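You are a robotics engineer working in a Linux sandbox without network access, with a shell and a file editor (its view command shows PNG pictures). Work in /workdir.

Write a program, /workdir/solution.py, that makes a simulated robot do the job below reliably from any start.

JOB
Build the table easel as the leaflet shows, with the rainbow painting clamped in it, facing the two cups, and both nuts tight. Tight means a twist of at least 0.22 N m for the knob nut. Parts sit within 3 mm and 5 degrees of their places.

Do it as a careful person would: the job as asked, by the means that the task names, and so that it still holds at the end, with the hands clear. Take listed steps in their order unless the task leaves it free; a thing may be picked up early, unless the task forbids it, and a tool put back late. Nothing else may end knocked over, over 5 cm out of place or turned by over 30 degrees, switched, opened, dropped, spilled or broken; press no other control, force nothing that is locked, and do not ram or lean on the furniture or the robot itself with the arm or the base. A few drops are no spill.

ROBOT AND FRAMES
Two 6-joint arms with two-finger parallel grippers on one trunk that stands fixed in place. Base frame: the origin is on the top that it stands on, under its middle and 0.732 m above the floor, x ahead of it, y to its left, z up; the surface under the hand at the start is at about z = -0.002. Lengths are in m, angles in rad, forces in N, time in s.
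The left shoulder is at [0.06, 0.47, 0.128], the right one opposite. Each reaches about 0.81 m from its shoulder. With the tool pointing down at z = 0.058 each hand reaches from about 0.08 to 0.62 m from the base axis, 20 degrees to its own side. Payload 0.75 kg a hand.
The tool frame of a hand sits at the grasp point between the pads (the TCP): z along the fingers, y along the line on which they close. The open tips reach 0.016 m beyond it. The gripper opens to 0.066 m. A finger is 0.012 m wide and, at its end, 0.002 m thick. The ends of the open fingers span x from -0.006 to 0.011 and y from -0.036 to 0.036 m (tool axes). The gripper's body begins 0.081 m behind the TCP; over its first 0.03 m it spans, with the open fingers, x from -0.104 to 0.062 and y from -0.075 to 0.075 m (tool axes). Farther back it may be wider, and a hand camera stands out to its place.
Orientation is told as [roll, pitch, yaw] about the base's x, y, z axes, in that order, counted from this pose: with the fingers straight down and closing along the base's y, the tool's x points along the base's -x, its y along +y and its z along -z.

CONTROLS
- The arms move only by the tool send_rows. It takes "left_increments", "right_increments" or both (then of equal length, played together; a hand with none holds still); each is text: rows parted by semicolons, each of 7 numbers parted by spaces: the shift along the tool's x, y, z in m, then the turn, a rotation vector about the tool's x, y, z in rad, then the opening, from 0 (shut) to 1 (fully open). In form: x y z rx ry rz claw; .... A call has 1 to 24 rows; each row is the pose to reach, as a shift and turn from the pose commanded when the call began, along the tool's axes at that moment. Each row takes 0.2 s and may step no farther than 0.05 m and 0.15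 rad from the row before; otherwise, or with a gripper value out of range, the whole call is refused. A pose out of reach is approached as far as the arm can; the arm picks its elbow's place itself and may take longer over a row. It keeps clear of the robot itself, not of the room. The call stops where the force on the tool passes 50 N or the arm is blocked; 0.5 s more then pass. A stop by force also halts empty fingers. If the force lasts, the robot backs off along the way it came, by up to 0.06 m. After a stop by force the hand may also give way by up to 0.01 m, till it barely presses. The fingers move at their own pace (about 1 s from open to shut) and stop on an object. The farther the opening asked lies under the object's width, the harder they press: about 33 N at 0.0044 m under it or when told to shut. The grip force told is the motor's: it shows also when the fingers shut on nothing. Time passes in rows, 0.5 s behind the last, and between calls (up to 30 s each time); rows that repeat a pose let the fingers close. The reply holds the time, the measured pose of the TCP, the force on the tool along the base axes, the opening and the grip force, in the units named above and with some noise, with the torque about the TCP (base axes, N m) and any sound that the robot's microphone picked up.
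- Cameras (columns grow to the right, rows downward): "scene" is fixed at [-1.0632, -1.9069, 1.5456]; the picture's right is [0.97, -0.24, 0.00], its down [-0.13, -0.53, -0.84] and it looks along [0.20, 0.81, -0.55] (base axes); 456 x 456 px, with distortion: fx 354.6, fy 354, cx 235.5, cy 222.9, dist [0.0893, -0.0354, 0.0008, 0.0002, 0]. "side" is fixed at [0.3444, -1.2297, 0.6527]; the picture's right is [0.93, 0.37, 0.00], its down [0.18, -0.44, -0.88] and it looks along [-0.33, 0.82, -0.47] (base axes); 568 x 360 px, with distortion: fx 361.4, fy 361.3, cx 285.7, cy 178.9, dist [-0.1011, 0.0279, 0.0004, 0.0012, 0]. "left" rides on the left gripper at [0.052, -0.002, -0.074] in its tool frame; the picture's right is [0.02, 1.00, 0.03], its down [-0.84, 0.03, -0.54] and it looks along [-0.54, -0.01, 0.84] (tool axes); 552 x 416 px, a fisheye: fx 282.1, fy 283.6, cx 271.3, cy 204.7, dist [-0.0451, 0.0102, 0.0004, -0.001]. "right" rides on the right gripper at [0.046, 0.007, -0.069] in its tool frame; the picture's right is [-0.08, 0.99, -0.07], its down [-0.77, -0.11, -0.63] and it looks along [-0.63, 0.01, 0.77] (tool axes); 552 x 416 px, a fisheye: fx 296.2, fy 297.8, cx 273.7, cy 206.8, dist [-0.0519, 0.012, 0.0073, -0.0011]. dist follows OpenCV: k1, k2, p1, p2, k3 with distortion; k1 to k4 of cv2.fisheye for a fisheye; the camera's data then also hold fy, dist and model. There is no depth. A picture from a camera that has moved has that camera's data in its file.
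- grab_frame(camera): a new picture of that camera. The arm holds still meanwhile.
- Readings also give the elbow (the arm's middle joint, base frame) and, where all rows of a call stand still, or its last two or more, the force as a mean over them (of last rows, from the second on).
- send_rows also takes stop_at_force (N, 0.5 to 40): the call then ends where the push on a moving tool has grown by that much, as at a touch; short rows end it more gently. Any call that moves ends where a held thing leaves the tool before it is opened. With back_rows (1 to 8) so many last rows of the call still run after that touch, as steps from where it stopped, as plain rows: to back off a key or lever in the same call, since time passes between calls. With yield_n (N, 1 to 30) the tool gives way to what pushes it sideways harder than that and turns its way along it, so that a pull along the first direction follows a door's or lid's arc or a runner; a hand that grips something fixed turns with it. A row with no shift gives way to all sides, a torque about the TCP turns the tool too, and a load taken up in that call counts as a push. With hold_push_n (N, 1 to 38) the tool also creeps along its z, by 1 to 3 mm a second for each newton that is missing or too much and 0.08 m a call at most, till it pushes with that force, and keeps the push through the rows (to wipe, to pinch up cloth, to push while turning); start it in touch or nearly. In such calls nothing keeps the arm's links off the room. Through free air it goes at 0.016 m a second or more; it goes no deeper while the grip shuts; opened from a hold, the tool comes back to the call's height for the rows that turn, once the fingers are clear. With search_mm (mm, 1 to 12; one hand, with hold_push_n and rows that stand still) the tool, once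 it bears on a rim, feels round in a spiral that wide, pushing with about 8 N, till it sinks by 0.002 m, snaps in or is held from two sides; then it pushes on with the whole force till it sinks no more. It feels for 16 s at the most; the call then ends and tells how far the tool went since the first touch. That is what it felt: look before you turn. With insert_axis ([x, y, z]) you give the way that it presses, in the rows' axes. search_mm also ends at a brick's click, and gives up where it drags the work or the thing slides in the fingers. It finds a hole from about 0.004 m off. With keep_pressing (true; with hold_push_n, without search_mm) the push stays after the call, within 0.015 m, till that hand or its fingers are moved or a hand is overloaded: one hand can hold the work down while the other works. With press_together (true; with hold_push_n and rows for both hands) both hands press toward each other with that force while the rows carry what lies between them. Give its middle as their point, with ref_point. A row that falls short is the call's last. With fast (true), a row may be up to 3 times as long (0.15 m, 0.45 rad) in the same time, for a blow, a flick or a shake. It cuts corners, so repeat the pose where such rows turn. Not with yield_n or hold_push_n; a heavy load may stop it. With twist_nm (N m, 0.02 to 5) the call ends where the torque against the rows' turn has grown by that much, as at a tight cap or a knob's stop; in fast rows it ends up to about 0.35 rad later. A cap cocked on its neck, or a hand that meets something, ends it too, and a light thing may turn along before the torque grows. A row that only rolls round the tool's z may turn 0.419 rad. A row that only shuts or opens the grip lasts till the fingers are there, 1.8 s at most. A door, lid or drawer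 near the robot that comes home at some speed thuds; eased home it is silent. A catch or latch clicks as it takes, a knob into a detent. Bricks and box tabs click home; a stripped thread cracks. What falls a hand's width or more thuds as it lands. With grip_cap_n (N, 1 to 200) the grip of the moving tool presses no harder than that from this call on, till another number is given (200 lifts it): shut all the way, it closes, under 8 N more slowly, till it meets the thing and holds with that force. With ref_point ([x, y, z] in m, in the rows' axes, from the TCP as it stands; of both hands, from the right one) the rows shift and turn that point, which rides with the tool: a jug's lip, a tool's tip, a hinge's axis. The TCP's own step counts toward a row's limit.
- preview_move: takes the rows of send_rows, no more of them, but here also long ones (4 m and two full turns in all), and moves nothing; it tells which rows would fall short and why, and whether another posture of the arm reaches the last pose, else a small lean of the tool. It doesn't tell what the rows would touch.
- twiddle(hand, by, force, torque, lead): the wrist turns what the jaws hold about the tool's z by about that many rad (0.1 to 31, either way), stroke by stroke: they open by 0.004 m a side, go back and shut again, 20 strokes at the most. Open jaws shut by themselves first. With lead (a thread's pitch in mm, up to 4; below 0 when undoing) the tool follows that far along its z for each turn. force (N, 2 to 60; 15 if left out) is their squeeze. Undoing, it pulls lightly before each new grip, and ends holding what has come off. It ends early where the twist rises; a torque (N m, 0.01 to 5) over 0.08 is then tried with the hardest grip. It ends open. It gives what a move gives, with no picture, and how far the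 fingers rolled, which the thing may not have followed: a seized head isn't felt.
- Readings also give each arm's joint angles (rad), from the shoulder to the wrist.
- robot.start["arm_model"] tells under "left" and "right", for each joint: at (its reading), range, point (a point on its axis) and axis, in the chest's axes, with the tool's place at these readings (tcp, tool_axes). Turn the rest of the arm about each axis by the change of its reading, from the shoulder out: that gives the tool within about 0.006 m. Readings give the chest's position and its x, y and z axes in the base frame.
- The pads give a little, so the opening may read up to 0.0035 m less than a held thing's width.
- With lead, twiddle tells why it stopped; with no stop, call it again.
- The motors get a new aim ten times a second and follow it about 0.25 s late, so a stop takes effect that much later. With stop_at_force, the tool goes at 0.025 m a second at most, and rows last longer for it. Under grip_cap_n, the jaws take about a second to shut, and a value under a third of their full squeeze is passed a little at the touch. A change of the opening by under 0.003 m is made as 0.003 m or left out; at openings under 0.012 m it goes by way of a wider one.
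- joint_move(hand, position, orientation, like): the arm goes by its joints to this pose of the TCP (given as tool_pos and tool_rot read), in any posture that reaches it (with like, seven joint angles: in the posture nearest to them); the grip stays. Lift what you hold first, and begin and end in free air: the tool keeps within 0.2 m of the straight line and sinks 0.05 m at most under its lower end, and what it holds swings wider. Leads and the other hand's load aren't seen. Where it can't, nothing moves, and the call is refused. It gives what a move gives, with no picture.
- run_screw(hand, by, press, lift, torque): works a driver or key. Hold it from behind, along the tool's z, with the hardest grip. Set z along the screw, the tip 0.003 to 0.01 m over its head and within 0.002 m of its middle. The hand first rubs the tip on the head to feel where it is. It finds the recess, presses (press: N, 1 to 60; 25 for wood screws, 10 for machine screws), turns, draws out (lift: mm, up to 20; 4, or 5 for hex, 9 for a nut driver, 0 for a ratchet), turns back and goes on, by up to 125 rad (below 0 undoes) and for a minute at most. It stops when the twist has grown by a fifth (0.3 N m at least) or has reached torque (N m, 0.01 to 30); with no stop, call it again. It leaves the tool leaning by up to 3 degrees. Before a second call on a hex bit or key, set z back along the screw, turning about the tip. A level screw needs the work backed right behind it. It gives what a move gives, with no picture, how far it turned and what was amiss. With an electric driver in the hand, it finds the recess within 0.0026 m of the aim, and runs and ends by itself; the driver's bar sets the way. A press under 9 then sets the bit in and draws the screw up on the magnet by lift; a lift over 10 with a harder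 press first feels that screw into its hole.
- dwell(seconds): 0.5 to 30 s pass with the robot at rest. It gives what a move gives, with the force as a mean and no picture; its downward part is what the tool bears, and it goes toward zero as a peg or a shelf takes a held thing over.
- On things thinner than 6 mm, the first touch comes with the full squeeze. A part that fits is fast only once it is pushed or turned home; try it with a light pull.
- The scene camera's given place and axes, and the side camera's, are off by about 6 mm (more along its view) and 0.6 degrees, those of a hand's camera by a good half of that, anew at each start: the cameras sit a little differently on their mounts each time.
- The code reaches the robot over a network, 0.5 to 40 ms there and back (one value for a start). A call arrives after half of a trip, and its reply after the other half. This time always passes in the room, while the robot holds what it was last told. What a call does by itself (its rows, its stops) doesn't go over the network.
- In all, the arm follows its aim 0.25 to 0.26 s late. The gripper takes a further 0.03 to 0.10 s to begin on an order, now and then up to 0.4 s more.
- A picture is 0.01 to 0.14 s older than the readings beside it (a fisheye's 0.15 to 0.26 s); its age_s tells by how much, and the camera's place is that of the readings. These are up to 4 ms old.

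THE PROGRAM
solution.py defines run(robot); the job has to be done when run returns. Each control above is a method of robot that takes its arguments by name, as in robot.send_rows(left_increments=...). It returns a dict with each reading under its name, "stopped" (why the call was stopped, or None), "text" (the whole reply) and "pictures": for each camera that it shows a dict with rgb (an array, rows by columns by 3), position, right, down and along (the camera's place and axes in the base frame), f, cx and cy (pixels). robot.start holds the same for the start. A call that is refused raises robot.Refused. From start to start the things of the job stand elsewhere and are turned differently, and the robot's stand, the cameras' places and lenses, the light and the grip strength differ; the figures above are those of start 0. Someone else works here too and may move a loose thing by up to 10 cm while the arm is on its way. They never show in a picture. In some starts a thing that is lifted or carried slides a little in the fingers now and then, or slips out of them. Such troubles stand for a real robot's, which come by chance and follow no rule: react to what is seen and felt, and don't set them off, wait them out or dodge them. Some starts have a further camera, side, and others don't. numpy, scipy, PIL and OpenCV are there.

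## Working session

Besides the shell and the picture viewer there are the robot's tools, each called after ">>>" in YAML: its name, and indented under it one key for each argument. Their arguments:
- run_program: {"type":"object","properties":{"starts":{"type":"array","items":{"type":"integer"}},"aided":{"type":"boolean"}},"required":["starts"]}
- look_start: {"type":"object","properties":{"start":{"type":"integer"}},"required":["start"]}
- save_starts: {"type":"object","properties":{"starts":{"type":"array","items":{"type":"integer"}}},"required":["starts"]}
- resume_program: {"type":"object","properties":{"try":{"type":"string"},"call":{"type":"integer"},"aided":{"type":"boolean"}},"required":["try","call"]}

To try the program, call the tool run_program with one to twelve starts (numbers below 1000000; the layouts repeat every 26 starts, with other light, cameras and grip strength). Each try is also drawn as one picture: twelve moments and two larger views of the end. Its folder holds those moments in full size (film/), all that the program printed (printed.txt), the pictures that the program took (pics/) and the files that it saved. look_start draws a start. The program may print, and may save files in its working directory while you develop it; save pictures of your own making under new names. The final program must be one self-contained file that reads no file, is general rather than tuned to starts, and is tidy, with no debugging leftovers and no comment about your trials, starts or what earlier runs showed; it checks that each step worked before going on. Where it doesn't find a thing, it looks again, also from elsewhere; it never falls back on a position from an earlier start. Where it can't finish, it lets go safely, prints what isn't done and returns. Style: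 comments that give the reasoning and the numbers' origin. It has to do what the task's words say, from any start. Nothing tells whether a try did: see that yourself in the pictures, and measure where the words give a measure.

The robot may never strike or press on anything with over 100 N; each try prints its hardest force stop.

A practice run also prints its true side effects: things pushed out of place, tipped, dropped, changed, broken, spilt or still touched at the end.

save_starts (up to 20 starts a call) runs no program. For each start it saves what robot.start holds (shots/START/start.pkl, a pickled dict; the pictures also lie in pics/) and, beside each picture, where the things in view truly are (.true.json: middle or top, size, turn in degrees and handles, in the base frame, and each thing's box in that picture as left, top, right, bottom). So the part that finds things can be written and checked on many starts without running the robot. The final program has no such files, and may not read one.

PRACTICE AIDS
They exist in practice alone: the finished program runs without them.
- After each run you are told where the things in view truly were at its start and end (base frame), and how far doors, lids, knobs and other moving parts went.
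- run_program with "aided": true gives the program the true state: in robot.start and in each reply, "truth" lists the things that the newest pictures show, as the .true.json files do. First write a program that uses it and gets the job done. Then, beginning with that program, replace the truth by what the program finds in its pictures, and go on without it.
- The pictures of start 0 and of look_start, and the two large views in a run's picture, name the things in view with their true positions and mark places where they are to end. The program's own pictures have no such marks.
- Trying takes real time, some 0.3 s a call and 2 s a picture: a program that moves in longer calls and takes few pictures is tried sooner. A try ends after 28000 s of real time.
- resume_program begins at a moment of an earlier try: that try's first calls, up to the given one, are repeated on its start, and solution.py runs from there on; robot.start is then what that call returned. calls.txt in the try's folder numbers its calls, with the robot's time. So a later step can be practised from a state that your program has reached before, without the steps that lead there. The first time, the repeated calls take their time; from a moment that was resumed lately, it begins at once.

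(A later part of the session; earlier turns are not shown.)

```bash
cd /workdir && cat src/i_*.py src/j_*.py
```

```text
# ----------------------------------------------------------------------------
# Keeping clear of things
# ----------------------------------------------------------------------------

# The robot's own fixed parts and the wall behind the table, measured in the pictures (mm).
ARM_PLATE = Shape([box((-115, 108), 110, (0, 20))], step=1)
ARM_COLUMN = Shape([rod(0, [(0, 80), (165, 70)], sides=12)], step=1)
MAST = Shape([rod(0, [(0, 58), (135, 45)], sides=12), rod((-10, 0, 0), [(135, 35), (900, 35)], sides=12)], step=1)
WALL = Shape([box((790, 900), 1000, (0, 900))], step=1)
BOARD_TOP = 20 * MM       # the boards and stands that the parts come on are no higher


class Space:
    """What one arm has to keep clear of, as things stand now."""

    FAR = 0.04       # greater distances aren't worked out

    def __init__(self, arm, ground, but=(), other_arm=True):
        self.arm, self.ground = arm, ground
        self.bodies = arm.belief.bodies(but=[arm.load, *but])
        self.other = arm.other.balls(arm.other.posture, arm.other.width) if other_arm else None
        self.load = np.zeros((0, 3))
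        if arm.load and arm.load not in but:
            self.load = apply(arm.load.value, arm.load.shape.sparse * arm.belief.size)

    def clearance(self, postures, width=None, reaching_in=False):
        """The least gap for each posture. Fingers that reach in for a part may come down beside or over its board."""
        centres, radii = self.arm.balls(postures, self.arm.width if width is None else width)
        T = self.arm.root @ self.arm.kin.forward(np.atleast_2d(postures))
        centres = np.concatenate([self.load @ T[:, :3, :3].transpose(0, 2, 1) + T[:, None, :3, 3], centres], 1)
        radii = np.r_[np.zeros(len(self.load)), radii]
        small = len(self.load) + 2 * len(FINGER_BALLS)
        radii[small:] += 3 * MM       # the hand's body and the links are known less well than the fingers
        gaps = np.hypot(np.maximum(centres[..., 2] - BOARD_TOP, 0), self.ground.clutter_at(centres))
        if reaching_in:
            gaps[:, :small] = 1
        gaps = np.minimum(gaps, centres[..., 2])
        for body in self.bodies:
            local = body.local(centres)
            near = np.maximum(body.shape.low - local, local - body.shape.high).max(2) < radii + self.FAR
            if body.shape is ARM_COLUMN:
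                near[:, -8:] = False       # the upper arm is joined to it
            if near.any():
                gaps[near] = np.minimum(gaps[near], body.shape.distance(local[near]) * body.size)
        if self.other:
            apart = cdist(centres.reshape(-1, 3), self.other[0][0]) - self.other[1] - 10 * MM
            gaps = np.minimum(gaps, apart.min(1).reshape(gaps.shape))
        return np.minimum((gaps - radii).min(1), self.FAR)

    def path(self, start, end, margin, random):
        """Postures that lead from start to end, or None: the shortest clear way over a net of raised postures."""
        at_ends = self.clearance([start, end]) - 1 * MM

        def clear(a, b):
            postures = np.linspace(a, b, 2 + int(travel(a, b) / 0.008))
            # Near ends that are tight, the margin may build up gradually.
            need = np.minimum(at_ends[0] + 0.15 * travel(start, postures), at_ends[1] + 0.15 * travel(end, postures))
            return all((self.clearance(postures[k::3]) >= np.minimum(need[k::3], margin)).all()
                       for k in range(min(3, len(postures))))

        if clear(start, end):
            return [end]
        for count in (100, 400):
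            T = self.arm.kin.forward(start + np.clip(random.uniform(-0.5, 1.5, (count, 1)), 0, 1) * (end - start))
            inward = unit((self.arm.kin.shoulder - T[:, :3, 3]) * [1, 1, 0])
            scatter = random.uniform(0, 0.35, (count, 1)) * Z + random.uniform(0, 0.15, (count, 1)) * inward
            T[:, :3, 3] += random.uniform(0.2, 1, (count, 1)) * (scatter + random.normal(0, 0.05, (count, 3)))
            nodes, reach = self.arm.kin.solve(T)
            nodes = np.vstack([start, end, nodes[(reach > 0.03) & (self.clearance(nodes) >= margin)]])
            length = travel(nodes[:, None], nodes) + 0.03
            length[0, 1] = length[1, 0] = 0
            checked = set()
            for _ in range(250):
                before = dijkstra(length, indices=1, return_predecessors=True)[1]
                way = [0]
                while way[-1] != 1 and before[way[-1]] >= 0:
                    way.append(before[way[-1]])
                if way[-1] != 1:
                    break
                for i, j in zip(way, way[1:]):
                    if (i, j) not in checked and not clear(nodes[i], nodes[j]):
                        length[i, j] = length[j, i] = 0
                        break
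                    checked.add((i, j))
                else:
                    return list(nodes[way[1:]])
        return None

    def viewpoints(self, points, distance, random, elevation=(25, 85), unlike=()):
        """Postures from which the hand's camera sees these points, best first; unlike lists eyes to differ from."""
        arm, target, n = self.arm, points.mean(0), 4000
        up, round_ = random.uniform(*elevation, n) * DEG, random.uniform(-math.pi, math.pi, n)
        back = np.c_[np.cos(up) * np.cos(round_), np.cos(up) * np.sin(round_), np.sin(up)]
        far = distance * random.uniform(1, 1.6, n)
        right = unit(np.cross(back, random.normal(size=(n, 3))))
        camera = np.tile(np.eye(4), (n, 1, 1))
        camera[:, :3] = np.stack([right, np.cross(right, back), -back, target + far[:, None] * back], 2)
        # The fingers fill the picture's middle; the open view lies 17 degrees off it.
        postures, margin = arm.postures(camera @ turn(-17 * DEG * X) @ inv(arm.mount))
        cost = far / distance + 0.5 * travel(arm.posture, postures)
        for eye in unlike:
            cost += (back @ unit(eye - target)) ** 4
        k = np.flatnonzero(margin > 0.08)
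        k = k[np.argsort(cost[k])[:300]]
        k = k[self.clearance(postures[k]) > 25 * MM][:40] if len(k) else k
        for i in k:
            eye = camera[i, :3, 3]
            rays, depth = unit(points - eye), np.linalg.norm(points - eye, axis=1)
            seen = cast(self.bodies, eye, rays)[0] > depth - 4 * MM
            if self.other:
                to = self.other[0][0] - eye
                along = np.clip(rays @ to.T, 0, depth[:, None])
                seen &= (np.linalg.norm(to - along[..., None] * rays[:, None], axis=2) > self.other[1] + 2 * MM).all(1)
            cost[i] -= 4 * seen.mean()
        return postures[k[np.argsort(cost[k])]]


def travel(a, b):
    """Roughly how far the hand's parts go between two postures: each joint's turn times its lever in m."""
    return np.linalg.norm((b - a) * [0.5, 0.5, 0.4, 0.2, 0.25, 0.13], axis=-1)


# ----------------------------------------------------------------------------
# The kinds of parts: how they lie, where they are held, and where they go
# ----------------------------------------------------------------------------

def ring(count, axis=Z):
    return [turn(axis * 2 * math.pi * i / count) for i in range(count)]


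class Kind:
    """rests: how such a part usually lies. alike: turns that leave it the same.
    pinches: (point, closing axis, width, cost) in mm. guides: its points that have to meet their counterparts.
    """

    def __init__(self, name, shape, rests, alike, pinches, guides, weight=0.0):
        self.name, self.shape, self.alike, self.guides = name, shape, np.array(alike), np.array(guides) * MM
        self.rests = [Rest(shape, *rest) for rest in rests]
        grasps = {}
        for (point, closing, width, cost), same, sign in itertools.product(pinches, alike, (1, -1)):
            square = pose(frame(np.roll(closing, 1), np.cross(sign * closing, np.roll(closing, 1))))
            for lean in ring(24, closing):
                T = same @ shift(*np.array(point) * MM) @ lean @ square
                grasps[(T.round(5) + 0.0).tobytes()] = T, width * MM, cost
        self.pads, self.widths, self.costs = [np.array(column) for column in zip(*grasps.values())]

    def grasps(self, size):
        """The tool's pose in the part's axes for each grasp."""
        return scaled(self.pads, size) @ shift(*-PAD)

    def openings(self, size):
        return np.minimum(self.widths * size + 18 * MM, OPEN)


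def scaled(T, size):
    T = np.array(T)
    T[..., :3, 3] *= size
    return T


FLAT, SAME = (0.3, 0.3), ring(1)
ENDS_AND_FACES = [a @ b for a in ring(2) for b in ring(2, X)]
KINDS = {kind.name: kind for kind in (
    Kind("base", BASE, [(Z,)], SAME,
         [((x, y, z), X, 21.5, cost) for x in (-89.25, 89.25) for y, z, cost in ((54, 13, 0), (-75, 23, 1))], [(0, 0, 0)]),
    Kind("clamp bar", CLAMP_BAR, [(Z, -1, (3, 5))], SAME,
         [((x, -13, z), Y, 54, abs(x) / 100 + (z - 5) / 10) for x in (0, -22, 22, -42, 42) for z in (5, 9)],
         [(x, 0, 0) for x in POSTS]),
    Kind("ledge", LEDGE, [(Z,)], SAME,
         [((x, 1.5, 25), Y, 25, abs(x) / 40) for x in (0, -30, 30, -56, 56, -66, 66, -76, 76)],
         [(x, 0, 0) for x in POSTS]),
    Kind("upright", UPRIGHT, [(X, 14, (4, 3)), (X, 2, (4, 3))], ring(2),
         [((0, 0, z), closing, width, abs(z - 115) / 50) for z in (100, 115, 135, 160) for closing, width in ((Y, 14), (X, 20))],
         [(0, 0, 0)]),
    Kind("foot rail", FOOT_RAIL, [(Z, 0, FLAT, 2)], ENDS_AND_FACES,
         [((x, 0, z), Y, 32, x / 60 + z / 10) for x in (0, 30, 56, 66, 76) for z in (1.5, 3.5)] + [((0, 4, 0), Z, 16, 0)],
         [(x, 0, 0) for x in POSTS]),
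    Kind("painting", PAINTING, [(Z, 5, (4, 1)), (Y, 2, (3, 4), 2), (-Y, 2, (3, 4))], SAME,
         [((x, 0, z), Y, 16, abs(x) / 100) for x in (0, -26, 26, -52, 52) for z in (-40, 0, 40) if z or abs(x) > 50],
         [(x, 0, -51) for x in (-63, 63)]),
    Kind("head rail", HEAD_RAIL, [(Z, 0, FLAT, 2)], ENDS_AND_FACES,
         [((x, 0, z), Y, 26, x / 100 + z / 10) for x in (0, 20, 38) for z in (3.3, 5)] + [((0, 3, 0), Z, 12, 0)],
         [(x, 0, 0) for x in POSTS]),
    Kind("nut", NUT, [(Z, 0, FLAT, 0)], [a @ b for a in ring(12) for b in ring(2, X)],
         [((0, 0, z), Y, 30, z / 10) for z in (2.5, 4.5)], [(0, 0, 0)]),
    Kind("cup", CUP, [(Z, 0, FLAT, 0)], ring(12), [((0, 0, 20), Y, 36, 0)], [(0, 0, 0)]),
    Kind("peg", PEG, [(X, 8, (1.5, 1))], ring(24), [((1, 0, -13), Y, 16, 0)], [(0, 0, 19)]),
)}


class Part(Thing):
    def __init__(self, belief, kind):
        super().__init__(belief, kind.name, kind.shape)
        self.kind, self.seat = kind, None


class Seat:
    """A part's place on the base: pose, the direction it goes in, and for how many mm it is guided."""

    def __init__(self, base, name, place, depth, way=-Z, R=None):
        self.base, self.kind, self.local, self.part = base, KINDS[name], pose(R, np.array(place) * MM), None
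        self.nominal_depth, self.local_way = depth * MM, way

    @property
    def T(self):
        return self.base.T @ scaled(self.local, self.base.belief.size)

    @property
    def way(self):
        return self.base.T[:3, :3] @ self.local_way

    @property
    def depth(self):
        return self.nominal_depth * self.base.belief.size


def leaflet_steps(base):
    """The seats, step by step. Each height follows from the parts below it."""
    tip, peg = SOCKET_FLOOR + STUD_TIP, SOCKET_FLOOR + PEG_HOLE
    ledge, shoulder = peg + 8, SOCKET_FLOOR + SHOULDER
    groove, clamp = ledge + 14, ledge + 14 + 102
    return [[Seat(base, "upright", (x, 0, SOCKET_FLOOR), BEAM_TOP - SOCKET_FLOOR) for x in POSTS],
            [Seat(base, "foot rail", (0, 0, BEAM_TOP + 8), tip - BEAM_TOP)],
            [Seat(base, "peg", (72 * side, 0, peg), 19, -side * X, frame(-side * X, Z)) for side in (-1, 1)],
            [Seat(base, "ledge", (0, 0, ledge), tip - ledge)],
            [Seat(base, "painting", (0, -20, groove + 51), 18)],
            [Seat(base, "clamp bar", (0, 0, clamp), tip - clamp)],
            [Seat(base, "head rail", (0, 0, shoulder + 6), tip - shoulder)],
            [Seat(base, "nut", (x, 0, shoulder + 19), tip - shoulder - 12) for x in POSTS],
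            [Seat(base, "cup", (x, y, RECESS_FLOOR), TRAY_TOP - RECESS_FLOOR) for x, y in RECESSES]]


STANDOFF = 30 * MM      # free moves begin and end this far from a grasp or a seat


def strain(margin):
    """The cost of working this near to a joint's limit."""
    return np.where(margin > 0.04, 0.05 / np.maximum(margin, 0.04), np.inf)


def withdrawal(T):
    """The way by which open fingers leave a part: back along the tool, and up."""
    return unit(Z - T[..., :3, 2])


class Handling:
    """Which arm takes a part and how, and where it has to be set down on the way to be taken anew.

    Costs are tables by arm and grasp; infinite means that it can't be done.
    """

    def __init__(self, part, arms, ground):
        self.part, self.arms, self.ground, self.size = part, arms, ground, part.belief.size
        self.grasps, self.openings = part.kind.grasps(self.size), part.kind.openings(self.size)
        self.spaces = [Space(arm, ground, but=[part], other_arm=False) for arm in arms]
        body, self.holding = Body(part.shape, np.eye(4), self.size), np.tile(part.kind.costs, (len(arms), 1)).astype(float)
        for (a, arm), g in itertools.product(enumerate(arms), range(len(self.grasps))):
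            balls = arm.hand_balls(self.openings[g])
            if (body.distance(apply(self.grasps[g], balls[:, :3])) < balls[:, 3] + 1 * MM).any():
                self.holding[a, g] = np.inf

    def at(self, poses, shifts, allowed=None):
        """Costs of holding the part at each of these poses and at these shifts from it, and of letting go there."""
        allowed = np.isfinite(self.holding if allowed is None else self.holding + allowed)
        costs = np.full((len(poses), *allowed.shape), np.inf)
        for (a, space), opening in itertools.product(enumerate(self.spaces), set(self.openings)):
            g = np.flatnonzero(allowed[a] & (self.openings == opening))
            if not len(g):
                continue
            tools = (np.array(poses)[:, None] @ self.grasps[g]).reshape(-1, 4, 4)
            _, first, same = np.unique(tools.reshape(-1, 16).round(4) + 0.0, axis=0, return_index=True, return_inverse=True)
            tools = np.array([tools[first]] * (len(shifts) + 3))
            tools[3:, :, :3, 3] += np.array(shifts)[:, None]
            tools[1:3, :, :3, 3] += np.multiply.outer([0.4 * STANDOFF, STANDOFF], withdrawal(tools[0]))
            postures, margin = space.arm.postures(tools)
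            cost = strain(margin.min(0)) + np.where(np.ptp(postures, axis=0).max(1) > 2, np.inf, 0)
            gaps = np.full(len(cost), 1.0)
            for stage in postures:
                k = np.flatnonzero(np.isfinite(cost) & (gaps > 1.2 * MM))
                if len(k):
                    gaps[k] = np.minimum(gaps[k], space.clearance(stage[k], opening, reaching_in=True))
            cost += np.where(gaps > 1.2 * MM, 1 * MM / np.maximum(gaps, MM), np.inf)
            costs[:, a, g] = cost[same.ravel()].reshape(len(poses), -1)
        return costs

    def slant(self, poses):
        """On the table, a grasp from straight above is the surest."""
        return 1 + (np.array(poses)[:, None] @ self.grasps)[:, None, :, 2, 2]

    def on_table(self, T, allowed=None):
        return (self.at([T], [1.5 * STANDOFF * Z], allowed) + self.slant([T]))[0]

    def in_seat(self, seat, allowed=None):
        """Costs for each of the part's alike poses in a seat."""
        back = np.linspace(0, seat.depth + STANDOFF, 3 + int(seat.depth / 0.03))[1:]
        return self.at(seat.T @ self.part.kind.alike, np.outer(back, -seat.way), allowed)

    def spots(self, random, keep_out=()):
        """Poses in which the part could be set down, and the costs of holding it there going by reach alone."""
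        chart, part = self.ground.chart, self.part
        points = np.dstack([chart.grid, np.zeros(chart.grid.shape[:2])])
        room = self.ground.room
        for body in [*part.belief.bodies(but=[part]), *keep_out]:
            room = np.minimum(room, body.distance(points + min(body.middle[2], 15 * MM) * Z))
        free = chart.grid[(room > 20 * MM) & (points[..., 0] > 0.05) & (points[..., 0] < 0.55) & (abs(points[..., 1]) < 0.5)]
        rests = [Rest(part.shape, rest.R[2]) for rest in part.kind.rests]
        poses = np.array([rests[i % len(rests)].at(xy, random.uniform(0, 2 * math.pi), self.size)
                          for i, xy in enumerate(random.choice(free, 3000))])
        outline = part.shape.sparse * self.size @ poses[:, :3, :3].transpose(0, 2, 1) + poses[:, None, :3, 3]
        room = chart.read(room, outline).min(1)
        k = np.flatnonzero(room > 12 * MM)[:500]
        costs = np.full((len(k), *self.holding.shape), np.inf)
        for a, arm in enumerate(self.arms):
            tools, balls = poses[k, None] @ self.grasps, arm.hand_balls(OPEN)
            ok = np.isfinite(self.holding[a]) & (tools[..., 2, 2] < 0.1)
            ok[ok] = (tools[ok][:, 2, :3] @ balls[:, :3].T + tools[ok][:, 2, 3:] - balls[:, 3]).min(1) > 1.2 * MM
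            costs[:, a][ok] = strain(np.minimum(*[arm.postures(shift(z=up) @ tools[ok])[1] for up in (0, 0.06)]) - 0.04)
        return poses[k], costs + self.slant(poses[k]) + (15 * MM / room[k])[:, None, None]

    def onward(self, spots, finish):
        """For each spot, the cost of going on from it, given the costs of finishing with each grasp."""
        return (spots + self.holding + finish).min((1, 2)) + 3      # each setting down counts as a poor grasp
```

```bash
cd /workdir && cat src/k_*.py src/l_*.py src/m_*.py
```

```text
# ----------------------------------------------------------------------------
# Moving about and looking
# ----------------------------------------------------------------------------

PAIRS = ("upright", "nut", "cup", "peg")
PARKED = -20       # degrees: turned outward, an arm is out of the other's way
# Inward turn, reach, height, tilt and roll of the first pictures: a near ring and a far one. The hands
# stay as high as they start, and roll so that the fingers don't hide the same things each time.
SURVEY = ([(inward, 0.2, 0.28, -20, roll) for inward, roll in ((-35, 0), (10, 20), (50, -20), (92, 0))]
          + [(inward, 0.33, 0.29, -3, roll) for inward, roll in ((80, 20), (55, -20), (28, 20), (0, -20), (-28, 0))])


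class Bench:
    """The robot at its table, and all that it knows of what lies there."""

    def __init__(self, robot):
        self.belief, self.ground, self.random = Belief(), Ground(), np.random.default_rng(0)
        self.arms = [Arm(robot, self.belief, side) for side in ("left", "right")]
        self.arms[1].other, self.arms[0].other = self.arms
        self.parts = [Part(self.belief, kind) for kind in KINDS.values() for _ in range(1 + (kind.name in PAIRS))]
        self.base = self.parts[0]
        self.belief.fixed = [Body(shape, shift(*arm.kin.shoulder[:2])) for arm in self.arms for shape in (ARM_PLATE, ARM_COLUMN)]
        self.belief.fixed += [Body(MAST, np.eye(4)), Body(WALL, np.eye(4))]

    def go(self, arm, posture):
        arm.regain_aim()
        for margin in (20 * MM, 12 * MM, 5 * MM):
            path = Space(arm, self.ground).path(arm.posture, posture, margin, self.random)
            if path:
                arm.trim = np.zeros(6)
                return arm.follow(path, 0.7 if arm.load else 1)
        raise Trouble(f"the {arm.side} arm finds no clear way")

    def park(self, arm):
        if travel(arm.posture, arm.above(PARKED)) > 0.1:
            self.go(arm, arm.above(PARKED))

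    def view(self, points, distance, arms=None, **wishes):
        """A picture of these points, taken by the nearer free hand that can get at them."""
        free = arms or [arm for arm in self.arms if not arm.load]
        for arm in sorted(free, key=lambda arm: norm(points.mean(0) - arm.kin.shoulder)):
            if not arm.other.load:
                self.park(arm.other)
            for posture in Space(arm, self.ground).viewpoints(points, distance, self.random, **wishes)[:1]:
                self.go(arm, posture)
                if arm.opening < OPEN:
                    arm.grip(OPEN)
                return arm.picture()
        raise Trouble("no hand finds a place to look from")

    def track(self, picture, part, slack=((0.1, 0.05), (3, 3))):
        """Fit a part where it is thought to be; failing that, allow for ever more movement (mm, degrees).

        Tells how well it fits, or None if the picture shows too little of it.
        """
        before, best = self.belief.save(), (0, None)
        for i, (mm, degrees) in enumerate(slack):
            part.may_have_moved(mm, degrees)
            fit = Fit(picture, part)
            if fit.count < 12 and i == 0:
                return None
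            # The least movement that explains the picture is the likeliest.
            quality = fit.quality and fit.quality * fit.colour_match() - 0.04 * i - 0.1 * max(0, norm(fit.x) - 4)
            LOG("  fit", part.name, mm, fit.count, round(quality, 2), round(norm(fit.x), 1), level=2)
            if quality > best[0]:
                fit.accept()
                best = quality, self.belief.save()
            self.belief.restore(before)
            if quality > 0.8:
                break
        if best[0] > 0.5:
            self.belief.restore(best[1])
        return best[0]

    def review(self, picture, but=()):
        """Fit the large parts nearby: they tell where the camera is."""
        for part in self.parts:
            if part.known and part not in but and part is not picture.arm.other.load and prominence(picture, part.body) > 0.5:
                self.track(picture, part)

    def detect(self, part, pictures, low=BENCH[0], high=BENCH[1], least=0.58):
        chart = Chart(pictures, np.maximum(low, BENCH[0]), np.minimum(high, BENCH[1]))
        candidates = [c for rest in part.kind.rests for c in chart.candidates(rest, self.belief.size, 8)]
        return choose(part, sorted(candidates, key=lambda c: -c[0])[:12], pictures, least=least)

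    def survey(self):
        """Find everything, and learn the arms' errors from seeing the same parts in many postures."""
        for arm in self.arms:
            self.park(arm)
        pictures = []
        for arm in self.arms:
            for place in SURVEY:
                self.go(arm, arm.above(*place))
                pictures.append(arm.picture())
            learn_camera(arm, pictures[-len(SURVEY):])
        # Till the errors are known the pictures disagree by centimetres, so the base is sought in each alone.
        rest, unlearnt = self.base.kind.rests[0], self.belief.cov.copy()
        candidates = [c for picture in pictures for c in Chart([picture], *BENCH, 6 * MM).candidates(rest, 1, 2)]
        if not choose(self.base, sorted(candidates, key=lambda c: -c[0])[:8], pictures, mm=30):
            raise Trouble("the base is nowhere to be seen")
        # That first step was too large for a linear filter: keep where it led, but learn the certainty anew.
        self.belief.cov = unlearnt
        rest.put(self.base, self.base.T, 30, 8)
        examine(self.base, pictures, 10)
        self.belief.fixed += find_leaflets(pictures)
        for part in self.parts[1:]:
            self.detect(part, pictures)
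        self.ground.update(pictures, self.belief.bodies())
        for arm in self.arms:
            eyes = []
            for _ in range(4):
                picture = self.view(self.base.body.world(BASE.sparse), 0.22, [arm], unlike=eyes)
                self.review(picture)
                eyes.append(picture.eye)

    def inspect(self, part):
        """Look at a loose part from close by. If it has been moved, or was never found, search for it."""
        if part.known:
            middle, distance = part.body.middle, 0.1 + part.shape.radius
            picture = self.view(part.body.world(part.shape.sparse), distance, elevation=(45, 85))
            self.review(picture, but=[part])
            # From afar a part's two ends can be mixed up, so other poses get their chance too.
            quality = self.track(picture, part) or 0
            if self.detect(part, [picture], middle[:2] - 0.06, middle[:2] + 0.06, max(0.6, quality + 0.04)) or quality > 0.6:
                return
            LOG("lost", part.name, quality)
        self.search(part)

    def search(self, part):
        """Look round where the part was last, then all over the table."""
        places = [np.array([x, y, 0]) for y in np.linspace(-0.56, 0.56, 6) for x in (0.13, 0.35, 0.57)]
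        last = part.body.middle * [1, 1, 0]
        places = [last] * 3 * part.known + sorted(places, key=lambda place: norm(place - last))
        part.known, pictures = False, []
        for place in places:
            patch = place + 0.1 * np.array([[x, y, 0.2] for x in (-1, 0, 1) for y in (-1, 0, 1)])
            try:
                pictures.append(self.view(patch, 0.24, elevation=(50, 88), unlike=[p.eye for p in pictures[-2:]]))
            except Trouble:
                continue
            self.review(pictures[-1])
            if self.detect(part, pictures[-3:], place[:2] - 0.25, place[:2] + 0.25):
                return
        raise Trouble(f"a {part.name} is nowhere to be seen")


# ----------------------------------------------------------------------------
# Taking, setting down and fitting parts
# ----------------------------------------------------------------------------

IN_HAND = ((0.7, 0.7), (5, 8), (8, 30))      # mm and degrees by which a held part may have slid


class Fitter(Bench):

    def take(self, arm, part, grasp):
        """Close a hand on a part, looking at it twice more on the way in."""
        size = self.belief.size
        hold, opening = part.kind.grasps(size)[grasp], part.kind.openings(size)[grasp]
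        out = withdrawal(part.T @ hold)
        LOG("take", arm.side, part.name, part.kind.pads[grasp][:3, 3] * 1e3, hold[:3, 2], hold[:3, 0])
        self.park(arm.other)
        arm.grip(opening)
        self.go(arm, arm.postures(moved(part.T @ hold, STANDOFF * out))[0])
        near = 18 * MM      # from here the tips still pass over the part
        for _ in range(2):
            picture = arm.picture()
            self.review(picture, but=[part])
            quality = self.track(picture, part)
            if quality is not None and quality < 0.4:
                raise Trouble(f"the {part.name} is no longer where it was")
            start = moved(part.T @ hold, near * out)
            if max(arm.miss(start, [PAD], out)) > 2 * MM:
                arm.settle(start, -out, [PAD], 1 * MM)
        gone = arm.glide(start, -out, near, 6 * MM, push=4 * MM)
        if gone > near - 3 * MM:
            arm.grip(0)
        LOG("gone", round(gone * 1e3, 1), "width", arm.width)
        # The pads give by up to 3.5 mm.
        if not -4.5 * MM < arm.width - part.kind.widths[grasp] * size < 2 * MM:
            self.let_go(arm, opening)
            raise Trouble(f"the fingers didn't close on the {part.name}")
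        # Closing centres the part between the pads and squares it to them.
        pad = hold @ shift(*PAD)
        actual = pad @ small(gap(np.eye(4), inv(part.T @ pad) @ arm.T @ shift(*PAD)) * [1, 0, 1, 0, 1, 0])
        part.put(arm.T @ shift(*PAD) @ inv(actual), spread((1.5, 0.3, 1.5), (1.5, 2, 1), actual), arm)
        arm.load, arm.release = part, opening

    def lift(self, arm):
        arm.straight(moved(arm.T, 1.5 * STANDOFF * Z))
        self.check_hold(arm)

    def check_hold(self, arm, picture=None):
        picture = picture or arm.picture()
        self.review(picture, but=[arm.load])
        return self.track(picture, arm.load, IN_HAND)

    def let_go(self, arm, opening):
        """Open the hand and draw it back."""
        arm.load = None
        arm.wish = arm.posture      # take the push off first, or the hand would spring forward
        arm.grip(opening)
        arm.straight(moved(arm.T, STANDOFF * withdrawal(arm.T)), 0.2)

    def set_down(self, arm, T):
        part = arm.load
        self.go(arm, arm.postures(moved(T, 1.5 * STANDOFF * Z) @ inv(part.value))[0])
        self.check_hold(arm)
        start = moved(T, 10 * MM * Z) @ inv(part.value)
        arm.settle(start, -Z, [PAD], 2 * MM)
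        arm.glide(start, -Z, 11 * MM, 4 * MM, push=3 * MM)
        Rest(part.shape, T[2, :3]).put(part, T, 3, 3)
        self.let_go(arm, arm.release)

    def fetch(self, seats):
        """Take up the part, with the grasp, that suits one of these seats best. Tells the arm and the seat."""
        kind = seats[0].kind
        loose = [part for part in self.parts if part.kind is kind and not part.seat]
        if not any(part.known for part in loose):
            self.search(loose[0])
        # Of two alike parts, the one farther in goes first, and to the seat that is farther from them both.
        part = min((part for part in loose if part.known), key=lambda part: abs(part.T[1, 3]))
        seat = max(seats, key=lambda seat: sum(norm(gap(seat.T, other.T)[:3]) for other in loose if other is not part))
        for _ in range(5):
            self.inspect(part)
            handling = Handling(part, self.arms, self.ground)
            here = handling.on_table(part.T) + handling.holding
            finish = handling.in_seat(seat).min(0)
            poses, spots = handling.spots(self.random)
            onward = handling.onward(spots, finish)
            for _ in range(2):
                onward = np.minimum(onward, handling.onward(spots, (spots + onward[:, None, None]).min(0)))
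            direct, by_table = here + finish, here + spots + onward[:, None, None]
            LOG("fetch", part.name, "direct", direct.min(), "by table", by_table.min(), "here", here.min(), "finish", finish.min())
            if np.isfinite(direct.min()) and direct.min() <= by_table.min():
                a, grasp = np.unravel_index(direct.argmin(), direct.shape)
                self.take(self.arms[a], part, grasp)
                self.lift(self.arms[a])
                return self.arms[a], seat
            self.shift_part(handling, poses, by_table)
        raise Trouble(f"no grasp of the {part.name} suits its place")

    def shift_part(self, handling, poses, costs):
        """Carry a part to the cheapest of these spots at which the hand has room."""
        for k in np.argsort(costs.min((1, 2)))[:60]:
            checked = costs[k] + handling.on_table(poses[k], costs[k]) / 100
            if checked.min() < costs[k].min() + 1:
                a, grasp = np.unravel_index(checked.argmin(), checked.shape)
                self.take(self.arms[a], handling.part, grasp)
                self.lift(self.arms[a])
                return self.set_down(self.arms[a], poses[k])
        raise Trouble(f"the {handling.part.name} can't be taken where it lies")

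    def doubt(self, part, way):
        """How unsure it is, across the way in, where a held part's guides are against the base."""
        J = part.jacobian() - self.base.jacobian()
        across = [(np.eye(3) - np.outer(way, way)) @ twists(shift(*-point))[:3] @ J for point in part.body.world(part.kind.guides)]
        return max(math.sqrt(np.trace(A @ self.belief.cov @ A.T)) for A in across)

    def insert(self, arm, seat):
        """Bring the held part into its seat, and keep hold of it."""
        part, space = arm.load, Space(arm, self.ground, but=[arm.load])
        stages = np.array([moved(seat.T, -back * seat.way) for back in np.linspace(0, seat.depth + STANDOFF, 6)])
        postures, margin = arm.postures(stages[:, None] @ part.kind.alike @ inv(part.value))
        gaps = np.min([space.clearance(stage, arm.release, reaching_in=True) for stage in postures], 0)
        costs = strain(margin.min(0) + 0.03) + np.where(gaps > 0, 1 * MM / (abs(gaps) + 0.2 * MM), np.inf)
        if not np.isfinite(costs.min()):
            raise Trouble(f"as it is held now, the {part.name} can't be put in")
        same, lead_in = part.kind.alike[costs.argmin()], 5 * MM

        def start():
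            return moved(seat.T, -(seat.depth + lead_in) * seat.way) @ same @ inv(part.value)

        self.go(arm, postures[-1, costs.argmin()])
        for attempt in range(4):
            self.check_hold(arm)
            guides = apply(part.value, part.kind.guides * self.belief.size)
            across, along = arm.miss(start(), guides, seat.way)
            LOG("insert miss", round(across * 1e3, 1), round(along * 1e3, 1), "doubt", round(self.doubt(part, seat.way) * 1e3, 2))
            if across < 0.8 * MM and along < 3 * MM:
                break
            arm.settle(start(), seat.way, guides, 0.5 * MM)
        line, total = start(), seat.depth + lead_in
        gone = arm.glide(line, seat.way, min(total, 14 * MM), 2.5 * MM)
        if gone > 13 * MM:
            gone = arm.glide(line, seat.way, total + 1 * MM, 8 * MM)
        LOG("inserted", round(gone * 1e3, 1), "of", round(total * 1e3, 1))
        return total - gone


# ----------------------------------------------------------------------------
# The job
# ----------------------------------------------------------------------------

FOOTPRINT = Shape([box(100, (-112, 70), (0, BEAM_TOP))], step=12 * MM)
# Where the beam should stand for both hands to reach every seat (m ahead of the robot), going by the
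# grasp planner: with the cups toward the robot, and with the cups away from it.
STANDS = ((-90 * DEG, 0.22, 0.29), (90 * DEG, 0.19, 0.26))


class Job(Fitter):

    def __init__(self, robot):
        super().__init__(robot)
        self.steps = leaflet_steps(self.base)

    def misplacement(self, places):
        """0 for the best place (x, y, yaw) of the base, 1 at the edge of those that will do."""
        x, y, yaw = np.moveaxis(places, -1, 0)
        return np.min([np.linalg.norm([(2 * x - near - far) / (far - near), y / 0.05, wrap(yaw - facing) / (20 * DEG)], axis=0)
                       for facing, near, far in STANDS], 0)

    def base_route(self):
        """Poses through which to slide the base to a good place, past the boards and as few parts as can be."""
        chart, size, base = self.ground.chart, self.belief.size, self.base
        points = np.dstack([chart.grid, np.full(chart.grid.shape[:2], 10 * MM)])
        fixed = np.min([self.ground.clutter] + [body.distance(points) for body in self.belief.fixed], 0)
        fixed -= ndimage.distance_transform_edt(fixed <= 0) * chart.cell
        loose = [part for part in self.parts[1:] if part.known and not part.seat]
        layers = [fixed] + [part.body.distance(points * [1, 1, 0] + part.body.middle * Z) for part in loose]
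        rim = FOOTPRINT.points[FOOTPRINT.points[:, 2] == 0] @ [size, size * 1j, 0]
        now = np.r_[base.T[:2, 3], heading(base.T[:3, 0])]

        def along(routes):
            corners = np.concatenate([np.tile(now, (len(routes), 1, 1)), routes.reshape(-1, 3, 3)], 1)
            return np.concatenate([np.linspace(corners[:, i], corners[:, i + 1], 7, axis=1) for i in range(3)], 1)

        def cost(routes):
            places = along(routes)
            swept = (places[..., :2] @ [1, 1j])[..., None] + rim * np.exp(1j * places[..., 2:])
            cells = np.stack([swept.real, swept.imag], -1)
            gaps = np.array([chart.read(layer, cells).min(2) for layer in layers])
            lack = np.maximum(np.minimum(gaps[:, :, :1] - 2 * MM, 12 * MM) - gaps, 0).max(2)
            length = abs(np.diff(swept, axis=1)).max(2).sum(1)
            return lack[0] / (3 * MM) + (lack[1:] > 0).sum(0) + 2 * self.misplacement(places[:, -1]) ** 2 + 3 * length, lack

        facing, near, far = self.random.choice(STANDS, 1500).T
        ends = np.c_[self.random.uniform(near, far), 0 * near, now[2] + wrap(facing - now[2])]
        shares = np.sort(np.c_[self.random.uniform(size=(len(ends), 3, 2)), np.ones((len(ends), 3, 1))]).transpose(0, 2, 1)
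        routes = (now + shares * (ends - now)[:, None]).reshape(-1, 9)
        route = seek(lambda routes: cost(routes)[0], routes, [0.04, 0.04, 0.2] * 2 + [0.02, 0.02, 0.1], self.random)
        LOG("route", now, route, cost(route[None])[0], cost(route[None])[1].ravel() * 1e3)
        return ([shift(x, y) @ turn(yaw * Z) for x, y, yaw in along(route[None])[0]],
                [part for part, lack in zip(loose, cost(route[None])[1][1:, 0]) if lack > 0])

    def place_base(self):
        """The tops of the uprights are within both hands' reach only with the base near the robot and square to it."""
        for _ in range(12):
            if self.misplacement(np.r_[self.base.T[:2, 3], heading(self.base.T[:3, 0])]) < 1.2:
                return
            route, in_the_way = self.base_route()
            if in_the_way:
                self.inspect(in_the_way[0])
                handling = Handling(in_the_way[0], self.arms, self.ground)
                poses, spots = handling.spots(self.random, [Body(FOOTPRINT, T, 1.3 * self.belief.size) for T in route[::2]])
                self.shift_part(handling, poses, spots + handling.on_table(handling.part.T) + handling.holding)
            else:
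                self.slide_base(route)
        raise Trouble("the base can't be brought within reach")

    def slide_base(self, route):
        """Slide the base by a side rail, as far along the route as one grasp allows."""
        handling = Handling(self.base, self.arms, self.ground)
        costs = np.maximum.accumulate(handling.at(route, [0 * Z]) + handling.slant(route) + handling.holding)
        last = np.isfinite(costs.min((1, 2))).sum() - 1
        if last < 1:
            raise Trouble("no hand can get hold of the base")
        a, grasp = np.unravel_index(costs[last].argmin(), costs[last].shape)
        arm = self.arms[a]
        self.take(arm, self.base, grasp)
        hold = inv(route[0]) @ arm.T
        arm.follow(arm.postures(np.array(route[:last + 1]) @ hold)[0], 0.25)
        self.base.kind.rests[0].put(self.base, route[last], 6, 4)
        self.let_go(arm, arm.release)
        self.inspect(self.base)

    def fit(self, seats):
        arm, seat = self.fetch(seats)
        part = arm.load
        self.insert(arm, seat)
        part.put(part.T, spread(2, 1), self.base)
        part.seat, seat.part = seat, part
        self.let_go(arm, arm.release)
```

```bash
cd /workdir && cat tools/build.py tools/hooks.py tools/dev.py tools/ed.py tools/truth.py tools/sheet.py exp/j1.py; ls runs/016_start9; tail -40 runs/016_start9/log.txt | cut -c1-260
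```

```text
#!/usr/bin/env python3
"""build.py final | dev [extra.py ...]"""
import sys,glob,re,py_compile
s=''.join(open(f).read() for f in sorted(glob.glob('/workdir/src/*.py')))
if sys.argv[1]=='final':
    s=''.join(l for l in s.splitlines(True) if not re.match(r'\s*LOG\(',l))
    assert 'LOG(' not in s
else:
    s+=''.join('\n\n'+open(f).read() for f in sys.argv[2:])
open('/workdir/solution.py','w').write(s);py_compile.compile('/workdir/solution.py',doraise=True);print(len(s.splitlines()),'lines')
# ---- development hooks (not part of the final program)
import pickle,os,sys,time,traceback,io
np.set_printoptions(precision=2,suppress=True,linewidth=200)
DEV=dict(calls=0,pic=0,t0=time.time(),log=None,truth={},pending=None,clock=0)
def LOG(*a,level=1):
    if DEV['log'] is None: DEV['log']=open('log.txt','w')
    print('%d|%4d'%(level,DEV['calls']),*a,file=DEV['log'],flush=True)
    if level==0: print(*a)
class Proxy:
    def __init__(s,r): s.r=r;s.start=r.start;s.Refused=r.Refused
    def __getattr__(s,n):
        def f(**k):
            DEV['calls']+=1;o=getattr(s.r,n)(**k);DEV['reply']=o;DEV['clock']=o.get('clock',DEV['clock'])
            if n=='grab_frame': DEV['truth']=o.get('truth') or []
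            else:
                x=[l for l in o['text'].split('\n') if not l.startswith(('left_','right_','chest','clock','truth')) and l.strip()]
                if x: LOG('SAID',n,x,o['stopped'])
            return o
        return f
def _globals():
    G={id(v):k for k,v in globals().items() if isinstance(v,Shape)};G.update({id(v):'KINDS[%r]'%k for k,v in KINDS.items()});return G
def snapshot(obj,path):
    G=_globals()
    class P(pickle.Pickler):
        def persistent_id(s,o):
            if isinstance(o,Proxy): return 'DEV["robot"]'
            if isinstance(o,type) and globals().get(o.__name__) is o: return o.__name__
            return G.get(id(o))
    P(open(path,'wb')).dump(obj)
def unsnap(path):
    class U(pickle.Unpickler):
        def persistent_load(s,k): return eval(k)
    return U(open(path,'rb')).load()
def flush_pic():
    """Save the last picture with the state after it was used."""
    if DEV['pending']:
        n,p,tr=DEV['pending'];DEV['pending']=None;job=DEV['job'];c,rgb,g=p.cache,p.rgb,job.ground
        p.cache,p.rgb,job.ground={},rgb.astype(np.uint8),None
        snapshot((p,job,tr),'st/p%03d.pkl'%n);p.cache,p.rgb,job.ground=c,rgb,g
_pic,_call=Arm.picture,Arm.call
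def picture(s):
    flush_pic();p=_pic(s);DEV['pic']+=1;LOG('PIC',DEV['pic'],s.side);DEV['pending']=(DEV['pic'],p,DEV['truth']);return p
def call(s,*a,**k): flush_pic();return _call(s,*a,**k)
Arm.picture,Arm.call=picture,call
def mark(name):
    job=DEV['job'];flush_pic();job.ground.chart.pictures=[]
    snapshot((job,DEV['calls'],DEV['pic']),'st/c%04d.pkl'%DEV['calls']);LOG('MARK',name,'real',round(time.time()-DEV['t0']),'cpu',round(time.process_time()),'clock',DEV['clock'])
def begin(robot):
    os.makedirs('st',exist_ok=True);DEV['robot']=Proxy(robot)
    if RESUME and robot.start.get('clock',1)>0: DEV['job'],DEV['calls'],DEV['pic']=unsnap(RESUME)
    else: DEV['job']=Job(DEV['robot'])
    return DEV['job']
RESUME=None
import sys,glob,pickle,time;sys.path.insert(0,'/workdir/tools')
for _f in sorted(glob.glob('/workdir/src/*.py')): exec(compile(open(_f).read(),_f,'exec'))
VERB=0
def LOG(*a,level=1):
    if VERB: print(*a)
from sheet import sheet
from truth import truth
np.set_printoptions(precision=2,suppress=True,linewidth=220)
SHAPES={'easel base':BASE,'upright':UPRIGHT,'foot rail':FOOT_RAIL,'ledge peg':PEG,'ledge':LEDGE,'rainbow painting':PAINTING,'clamp bar':CLAMP_BAR,'head rail':HEAD_RAIL,'knob nut':NUT,'steel cup':CUP}
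def scale_of(T): return np.mean([t['size'][0]*1e3/n for t in T for k,n in(('easel base',200),('ledge',168),('head rail',160)) if t['name']==k]+[t['size'][2]*1e3/254 for t in T if t['name']=='upright'])
def overlay(p,belief,f=2,mask=True):
    p.locate();im=p.rgb.copy()
    if mask: im[p.sight()<1]=im[p.sight()<1]*.7+[0,0,70]
    im=cv2.resize(im.astype(np.uint8),None,fx=f,fy=f,interpolation=cv2.INTER_CUBIC)
    for t in belief.things:
        if t.known:
            o=Outline(p,t.body,belief.bodies(but=[t]))
            for u,s in zip(o.pixels,o.faint): cv2.circle(im,tuple(int(round((a*f+(f-1)/2)*16)) for a in u),int(7*f),(0,0,255) if s else (0,255,0),-1,cv2.LINE_AA,4)
    return im
def load(s,run='007'):
    st=pickle.load(open(f'/workdir/shots/{s}/start.pkl','rb'));d=pickle.load(open(f'/workdir/runs/{run}_start{s}/log.pkl','rb'))
    B=Belief();arms={h:ArmModel(B,st,h) for h in d};P=[]
    for h,a in arms.items():
        for p in d[h]['pics']:
            a.q=p['q'];a.width=p['w'];P.append(Picture(p['c'],a,(np.zeros((0,3)),np.zeros(0))));P[-1].tag=p['tag'];P[-1].truth=p['truth']
    return B,arms,P
def boot(s):
    B,arms,P=load(s)
    for a in arms.values(): learn_camera(a,[p for p in P if p.arm is a and p.width>.06])
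    Q=[p for p in P if p.width>.06];base=Thing(B,'easel base',BASE);r=Rest(BASE);LOW,HIGH=(-.03,-.72),(.72,.66)
    C=sorted([c for p in Q for c in Chart([p],LOW,HIGH,.006).candidates(r,1,2)],key=lambda c:-c[0])[:3]
    choose(base,C,Q,30);examine(base,P,10)
    for n,r in(('ledge',Rest(LEDGE)),('foot rail',Rest(FOOT_RAIL,turns=2))):
        t=Thing(B,n,r.shape);choose(t,Chart(Q,LOW,HIGH).candidates(r,B.size,2),Q);examine(t,P,8)
    return B,arms,P
def sub(path,a,b):
    import glob
    path=glob.glob('/workdir/src/'+path+'*')[0] if '/' not in path else path
    s=open(path).read();assert s.count(a)==1,(path,a,s.count(a));open(path,'w').write(s.replace(a,b))
import json,glob
def truth(s):
    out=[]
    for f in sorted(glob.glob(f'/workdir/shots/{s}/pics/*.true.json')):
        for t in json.load(open(f))['things']:
            if not any(o['name']==t['name'] and o.get('centre')==t.get('centre') for o in out): out.append(t)
    return out
if __name__=='__main__':
    import numpy as np,cv2,pickle
    ims=[]
    for s in range(26):
        im=np.full((330,560,3),255,np.uint8)
        P=lambda x,y:(int(280-y*450),int(310-x*450))
        for t in truth(s):
            c=t['centre'];sz=t['size'];a=np.radians(t['yaw'])
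            col={'easel base':(0,120,200),'clamp bar':(0,0,255),'ledge':(0,160,0),'foot rail':(80,80,80),'head rail':(255,0,0),'rainbow painting':(255,0,255)}.get(t['name'],(0,0,0))
            if t['name'] in('steel cup','knob nut'):
                cv2.circle(im,P(*c[:2]),int(sz[0]*225),col,1 if 'cup' in t['name'] else -1);continue
            pts=[P(c[0]+np.cos(a)*i*sz[0]/2-np.sin(a)*j*sz[1]/2,c[1]+np.sin(a)*i*sz[0]/2+np.cos(a)*j*sz[1]/2) for i,j in((1,1),(1,-1),(-1,-1),(-1,1))]
            cv2.polylines(im,[np.array(pts)],True,col,1,cv2.LINE_AA)
            if t['name']=='easel base': cv2.line(im,P(*c[:2]),P(c[0]+.1*np.cos(a),c[1]+.1*np.sin(a)),col)
        for y in(.47,-.47): cv2.circle(im,P(.06,y),20,(200,200,0),1)
        cv2.putText(im,str(s),(5,20),0,.7,(0,0,0),2); cv2.rectangle(im,(0,0),(559,329),(0,0,0))
        ims.append(im)
    ims+=[ims[0]*0]*2
    cv2.imwrite('/workdir/tmp/lay1.png',np.vstack([np.hstack(ims[i:i+3]) for i in range(0,15,3)]))
    cv2.imwrite('/workdir/tmp/lay2.png',np.vstack([np.hstack(ims[i:i+3]) for i in range(15,27,3)]))
import cv2,numpy as np,pickle,sys
def sheet(ims,cols,path='/workdir/tmp/a.png',f=1.0,labels=None,flip=True):
    out=[]
    for i,im in enumerate(ims):
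        im=np.ascontiguousarray(im[::-1,::-1,::-1] if flip else im[...,::-1])
        if f!=1: im=cv2.resize(im,None,fx=f,fy=f,interpolation=cv2.INTER_CUBIC if f>1 else cv2.INTER_AREA)
        if labels: cv2.putText(im,str(labels[i]),(5,18),0,.55,(0,255,255),1,cv2.LINE_AA)
        out.append(im)
    while len(out)%cols: out.append(out[0]*0)
    cv2.imwrite(path,np.vstack([np.hstack(out[i:i+cols]) for i in range(0,len(out),cols)]))
def run(robot):
    job=begin(robot)
    try:
        if not job.base.known: job.survey()
        mark('surveyed');LOG([p.name for p in job.parts if not p.known],level=0)
        job.place_base()
        for seats in job.steps[:2]:
            while [s for s in seats if not s.part]:
                mark(seats[0].kind.name);job.fit([s for s in seats if not s.part])
        mark('end')
    except Exception: LOG(traceback.format_exc()[-900:],level=0)
    flush_pic()
calls.txt
film
film.png
log.txt
pics
printed.txt
solution.py
st
1| 160 SAID send_rows ["left hand out of reach, approached as far as the arm can: row 5 (row 5: the arm would meet the robot's body; short by 0.007 m and 0.017 rad)", "left joints allow a turn about the tool's z of: [3.316, -0.524]"] None
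1| 161 SAID send_rows ["left hand out of reach, approached as far as the arm can: row 4 (row 4: the arm would meet the robot's body; short by 0.005 m and 0.017 rad)", "left joints allow a turn about the tool's z of: [3.491, -0.524]"] None
1| 162 SAID send_rows ["left hand out of reach, approached as far as the arm can: row 4 (row 4: the arm would meet the robot's body; short by 0.003 m and 0.0 rad)", "left joints allow a turn about the tool's z of: [3.665, -0.524]"] None
1| 163 SAID send_rows ["left hand out of reach, approached as far as the arm can: row 5 (row 5: the arm would meet the robot's body; short by 0.007 m and 0.017 rad)", "left joints allow a turn about the tool's z of: [3.665, -0.524]"] None
1| 164 SAID send_rows ["left hand out of reach, approached as far as the arm can: row 4 (row 4: the arm would meet the robot's body; short by 0.005 m and 0.017 rad)", "left joints allow a turn about the tool's z of: [3.665, -0.524]"] None
1| 165 SAID send_rows ["left hand out of reach, approached as far as the arm can: row 5 (row 5: the arm would meet the robot's body; short by 0.008 m and 0.017 rad)", "left joints allow a turn about the tool's z of: [3.665, -0.524]"] None
1| 166 SAID send_rows ["left hand out of reach, approached as far as the arm can: row 5 (row 5: the arm would meet the robot's body; short by 0.007 m and 0.017 rad)", "left joints allow a turn about the tool's z of: [3.665, -0.524]"] None
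1| 167 SAID send_rows ["left hand out of reach, approached as far as the arm can: row 5 (row 5: the arm would meet the robot's body; short by 0.009 m and 0.017 rad)", "left joints allow a turn about the tool's z of: [3.665, -0.524]"] None
1| 168 SAID send_rows ["left hand out of reach, approached as far as the arm can: row 5 (row 5: the arm would meet the robot's body; short by 0.008 m and 0.017 rad)", "left joints allow a turn about the tool's z of: [3.665, -0.524]"] None
1| 168 settle 10 7.2 21.9
1| 169 PIC 45 left
2| 169   fit foot rail 0.1 163 0.81 1.0
1| 170 SAID send_rows ["left hand out of reach, approached as far as the arm can: row 4 (row 4: the arm would meet the robot's body; short by 0.004 m and 0.017 rad)", "left joints allow a turn about the tool's z of: [3.665, -0.524]"] None
1| 171 SAID send_rows ["left hand out of reach, approached as far as the arm can: row 1 (row 1: the arm would meet the robot's body; short by 0.007 m and 0.035 rad)", "left joints allow a turn about the tool's z of: [3.665, -0.524]"] None
1| 172 SAID send_rows ["left hand out of reach, approached as far as the arm can: row 4 (row 4: the arm would meet the robot's body; short by 0.01 m and 0.035 rad)", "left joints allow a turn about the tool's z of: [3.665, -0.524]"] None
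1| 173 SAID send_rows ["left hand out of reach, approached as far as the arm can: row 4 (row 4: the arm would meet the robot's body; short by 0.006 m and 0.017 rad)", "left joints allow a turn about the tool's z of: [3.665, -0.524]"] None
1| 174 SAID send_rows ["left hand out of reach, approached as far as the arm can: row 5 (row 5: the arm would meet the robot's body; short by 0.008 m and 0.035 rad)", "left joints allow a turn about the tool's z of: [3.665, -0.524]"] None
1| 175 SAID send_rows ["left hand out of reach, approached as far as the arm can: row 5 (row 5: the arm would meet the robot's body; short by 0.011 m and 0.035 rad)", "left joints allow a turn about the tool's z of: [3.665, -0.524]"] None
1| 176 SAID send_rows ["left hand out of reach, approached as far as the arm can: row 5 (row 5: the arm would meet the robot's body; short by 0.011 m and 0.035 rad)", "left joints allow a turn about the tool's z of: [3.665, -0.524]"] None
1| 177 SAID send_rows ["left hand out of reach, approached as far as the arm can: row 4 (row 4: the arm would meet the robot's body; short by 0.005 m and 0.017 rad)", "left joints allow a turn about the tool's z of: [3.665, -0.524]"] None
1| 178 SAID send_rows ["left hand out of reach, approached as far as the arm can: row 5 (row 5: the arm would meet the robot's body; short by 0.008 m and 0.035 rad)", "left joints allow a turn about the tool's z of: [3.665, -0.524]"] None
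1| 179 SAID send_rows ["left hand out of reach, approached as far as the arm can: row 5 (row 5: the arm would meet the robot's body; short by 0.011 m and 0.035 rad)", "left joints allow a turn about the tool's z of: [3.665, -0.524]"] None
1| 179 settle 10 7.5 20.5
1| 179 gone -20.6 width 0.05
1| 180 SAID send_rows ["left joints allow a turn about the tool's z of: [3.665, -0.524]"] None
1| 181 SAID send_rows ["left joints allow a turn about the tool's z of: [3.665, -2.443]"] None
0| 181 Traceback (most recent call last):
  File "solution.py", line 2084, in run
    mark(seats[0].kind.name);job.fit([s for s in seats if not s.part])
                             ~~~~~~~^^^^^^^^^^^^^^^^^^^^^^^^^^^^^^^^^^
  File "solution.py", line 2013, in fit
    arm, seat = self.fetch(seats)
                ~~~~~~~~~~^^^^^^^
  File "solution.py", line 1872, in fetch
    self.take(self.arms[a], part, grasp)
    ~~~~~~~~~^^^^^^^^^^^^^^^^^^^^^^^^^^^
  File "solution.py", line 1817, in take
    raise Trouble(f"the fingers didn't close on the {part.name}")
<run_path>.Trouble: the fingers didn't close on the foot rail
```

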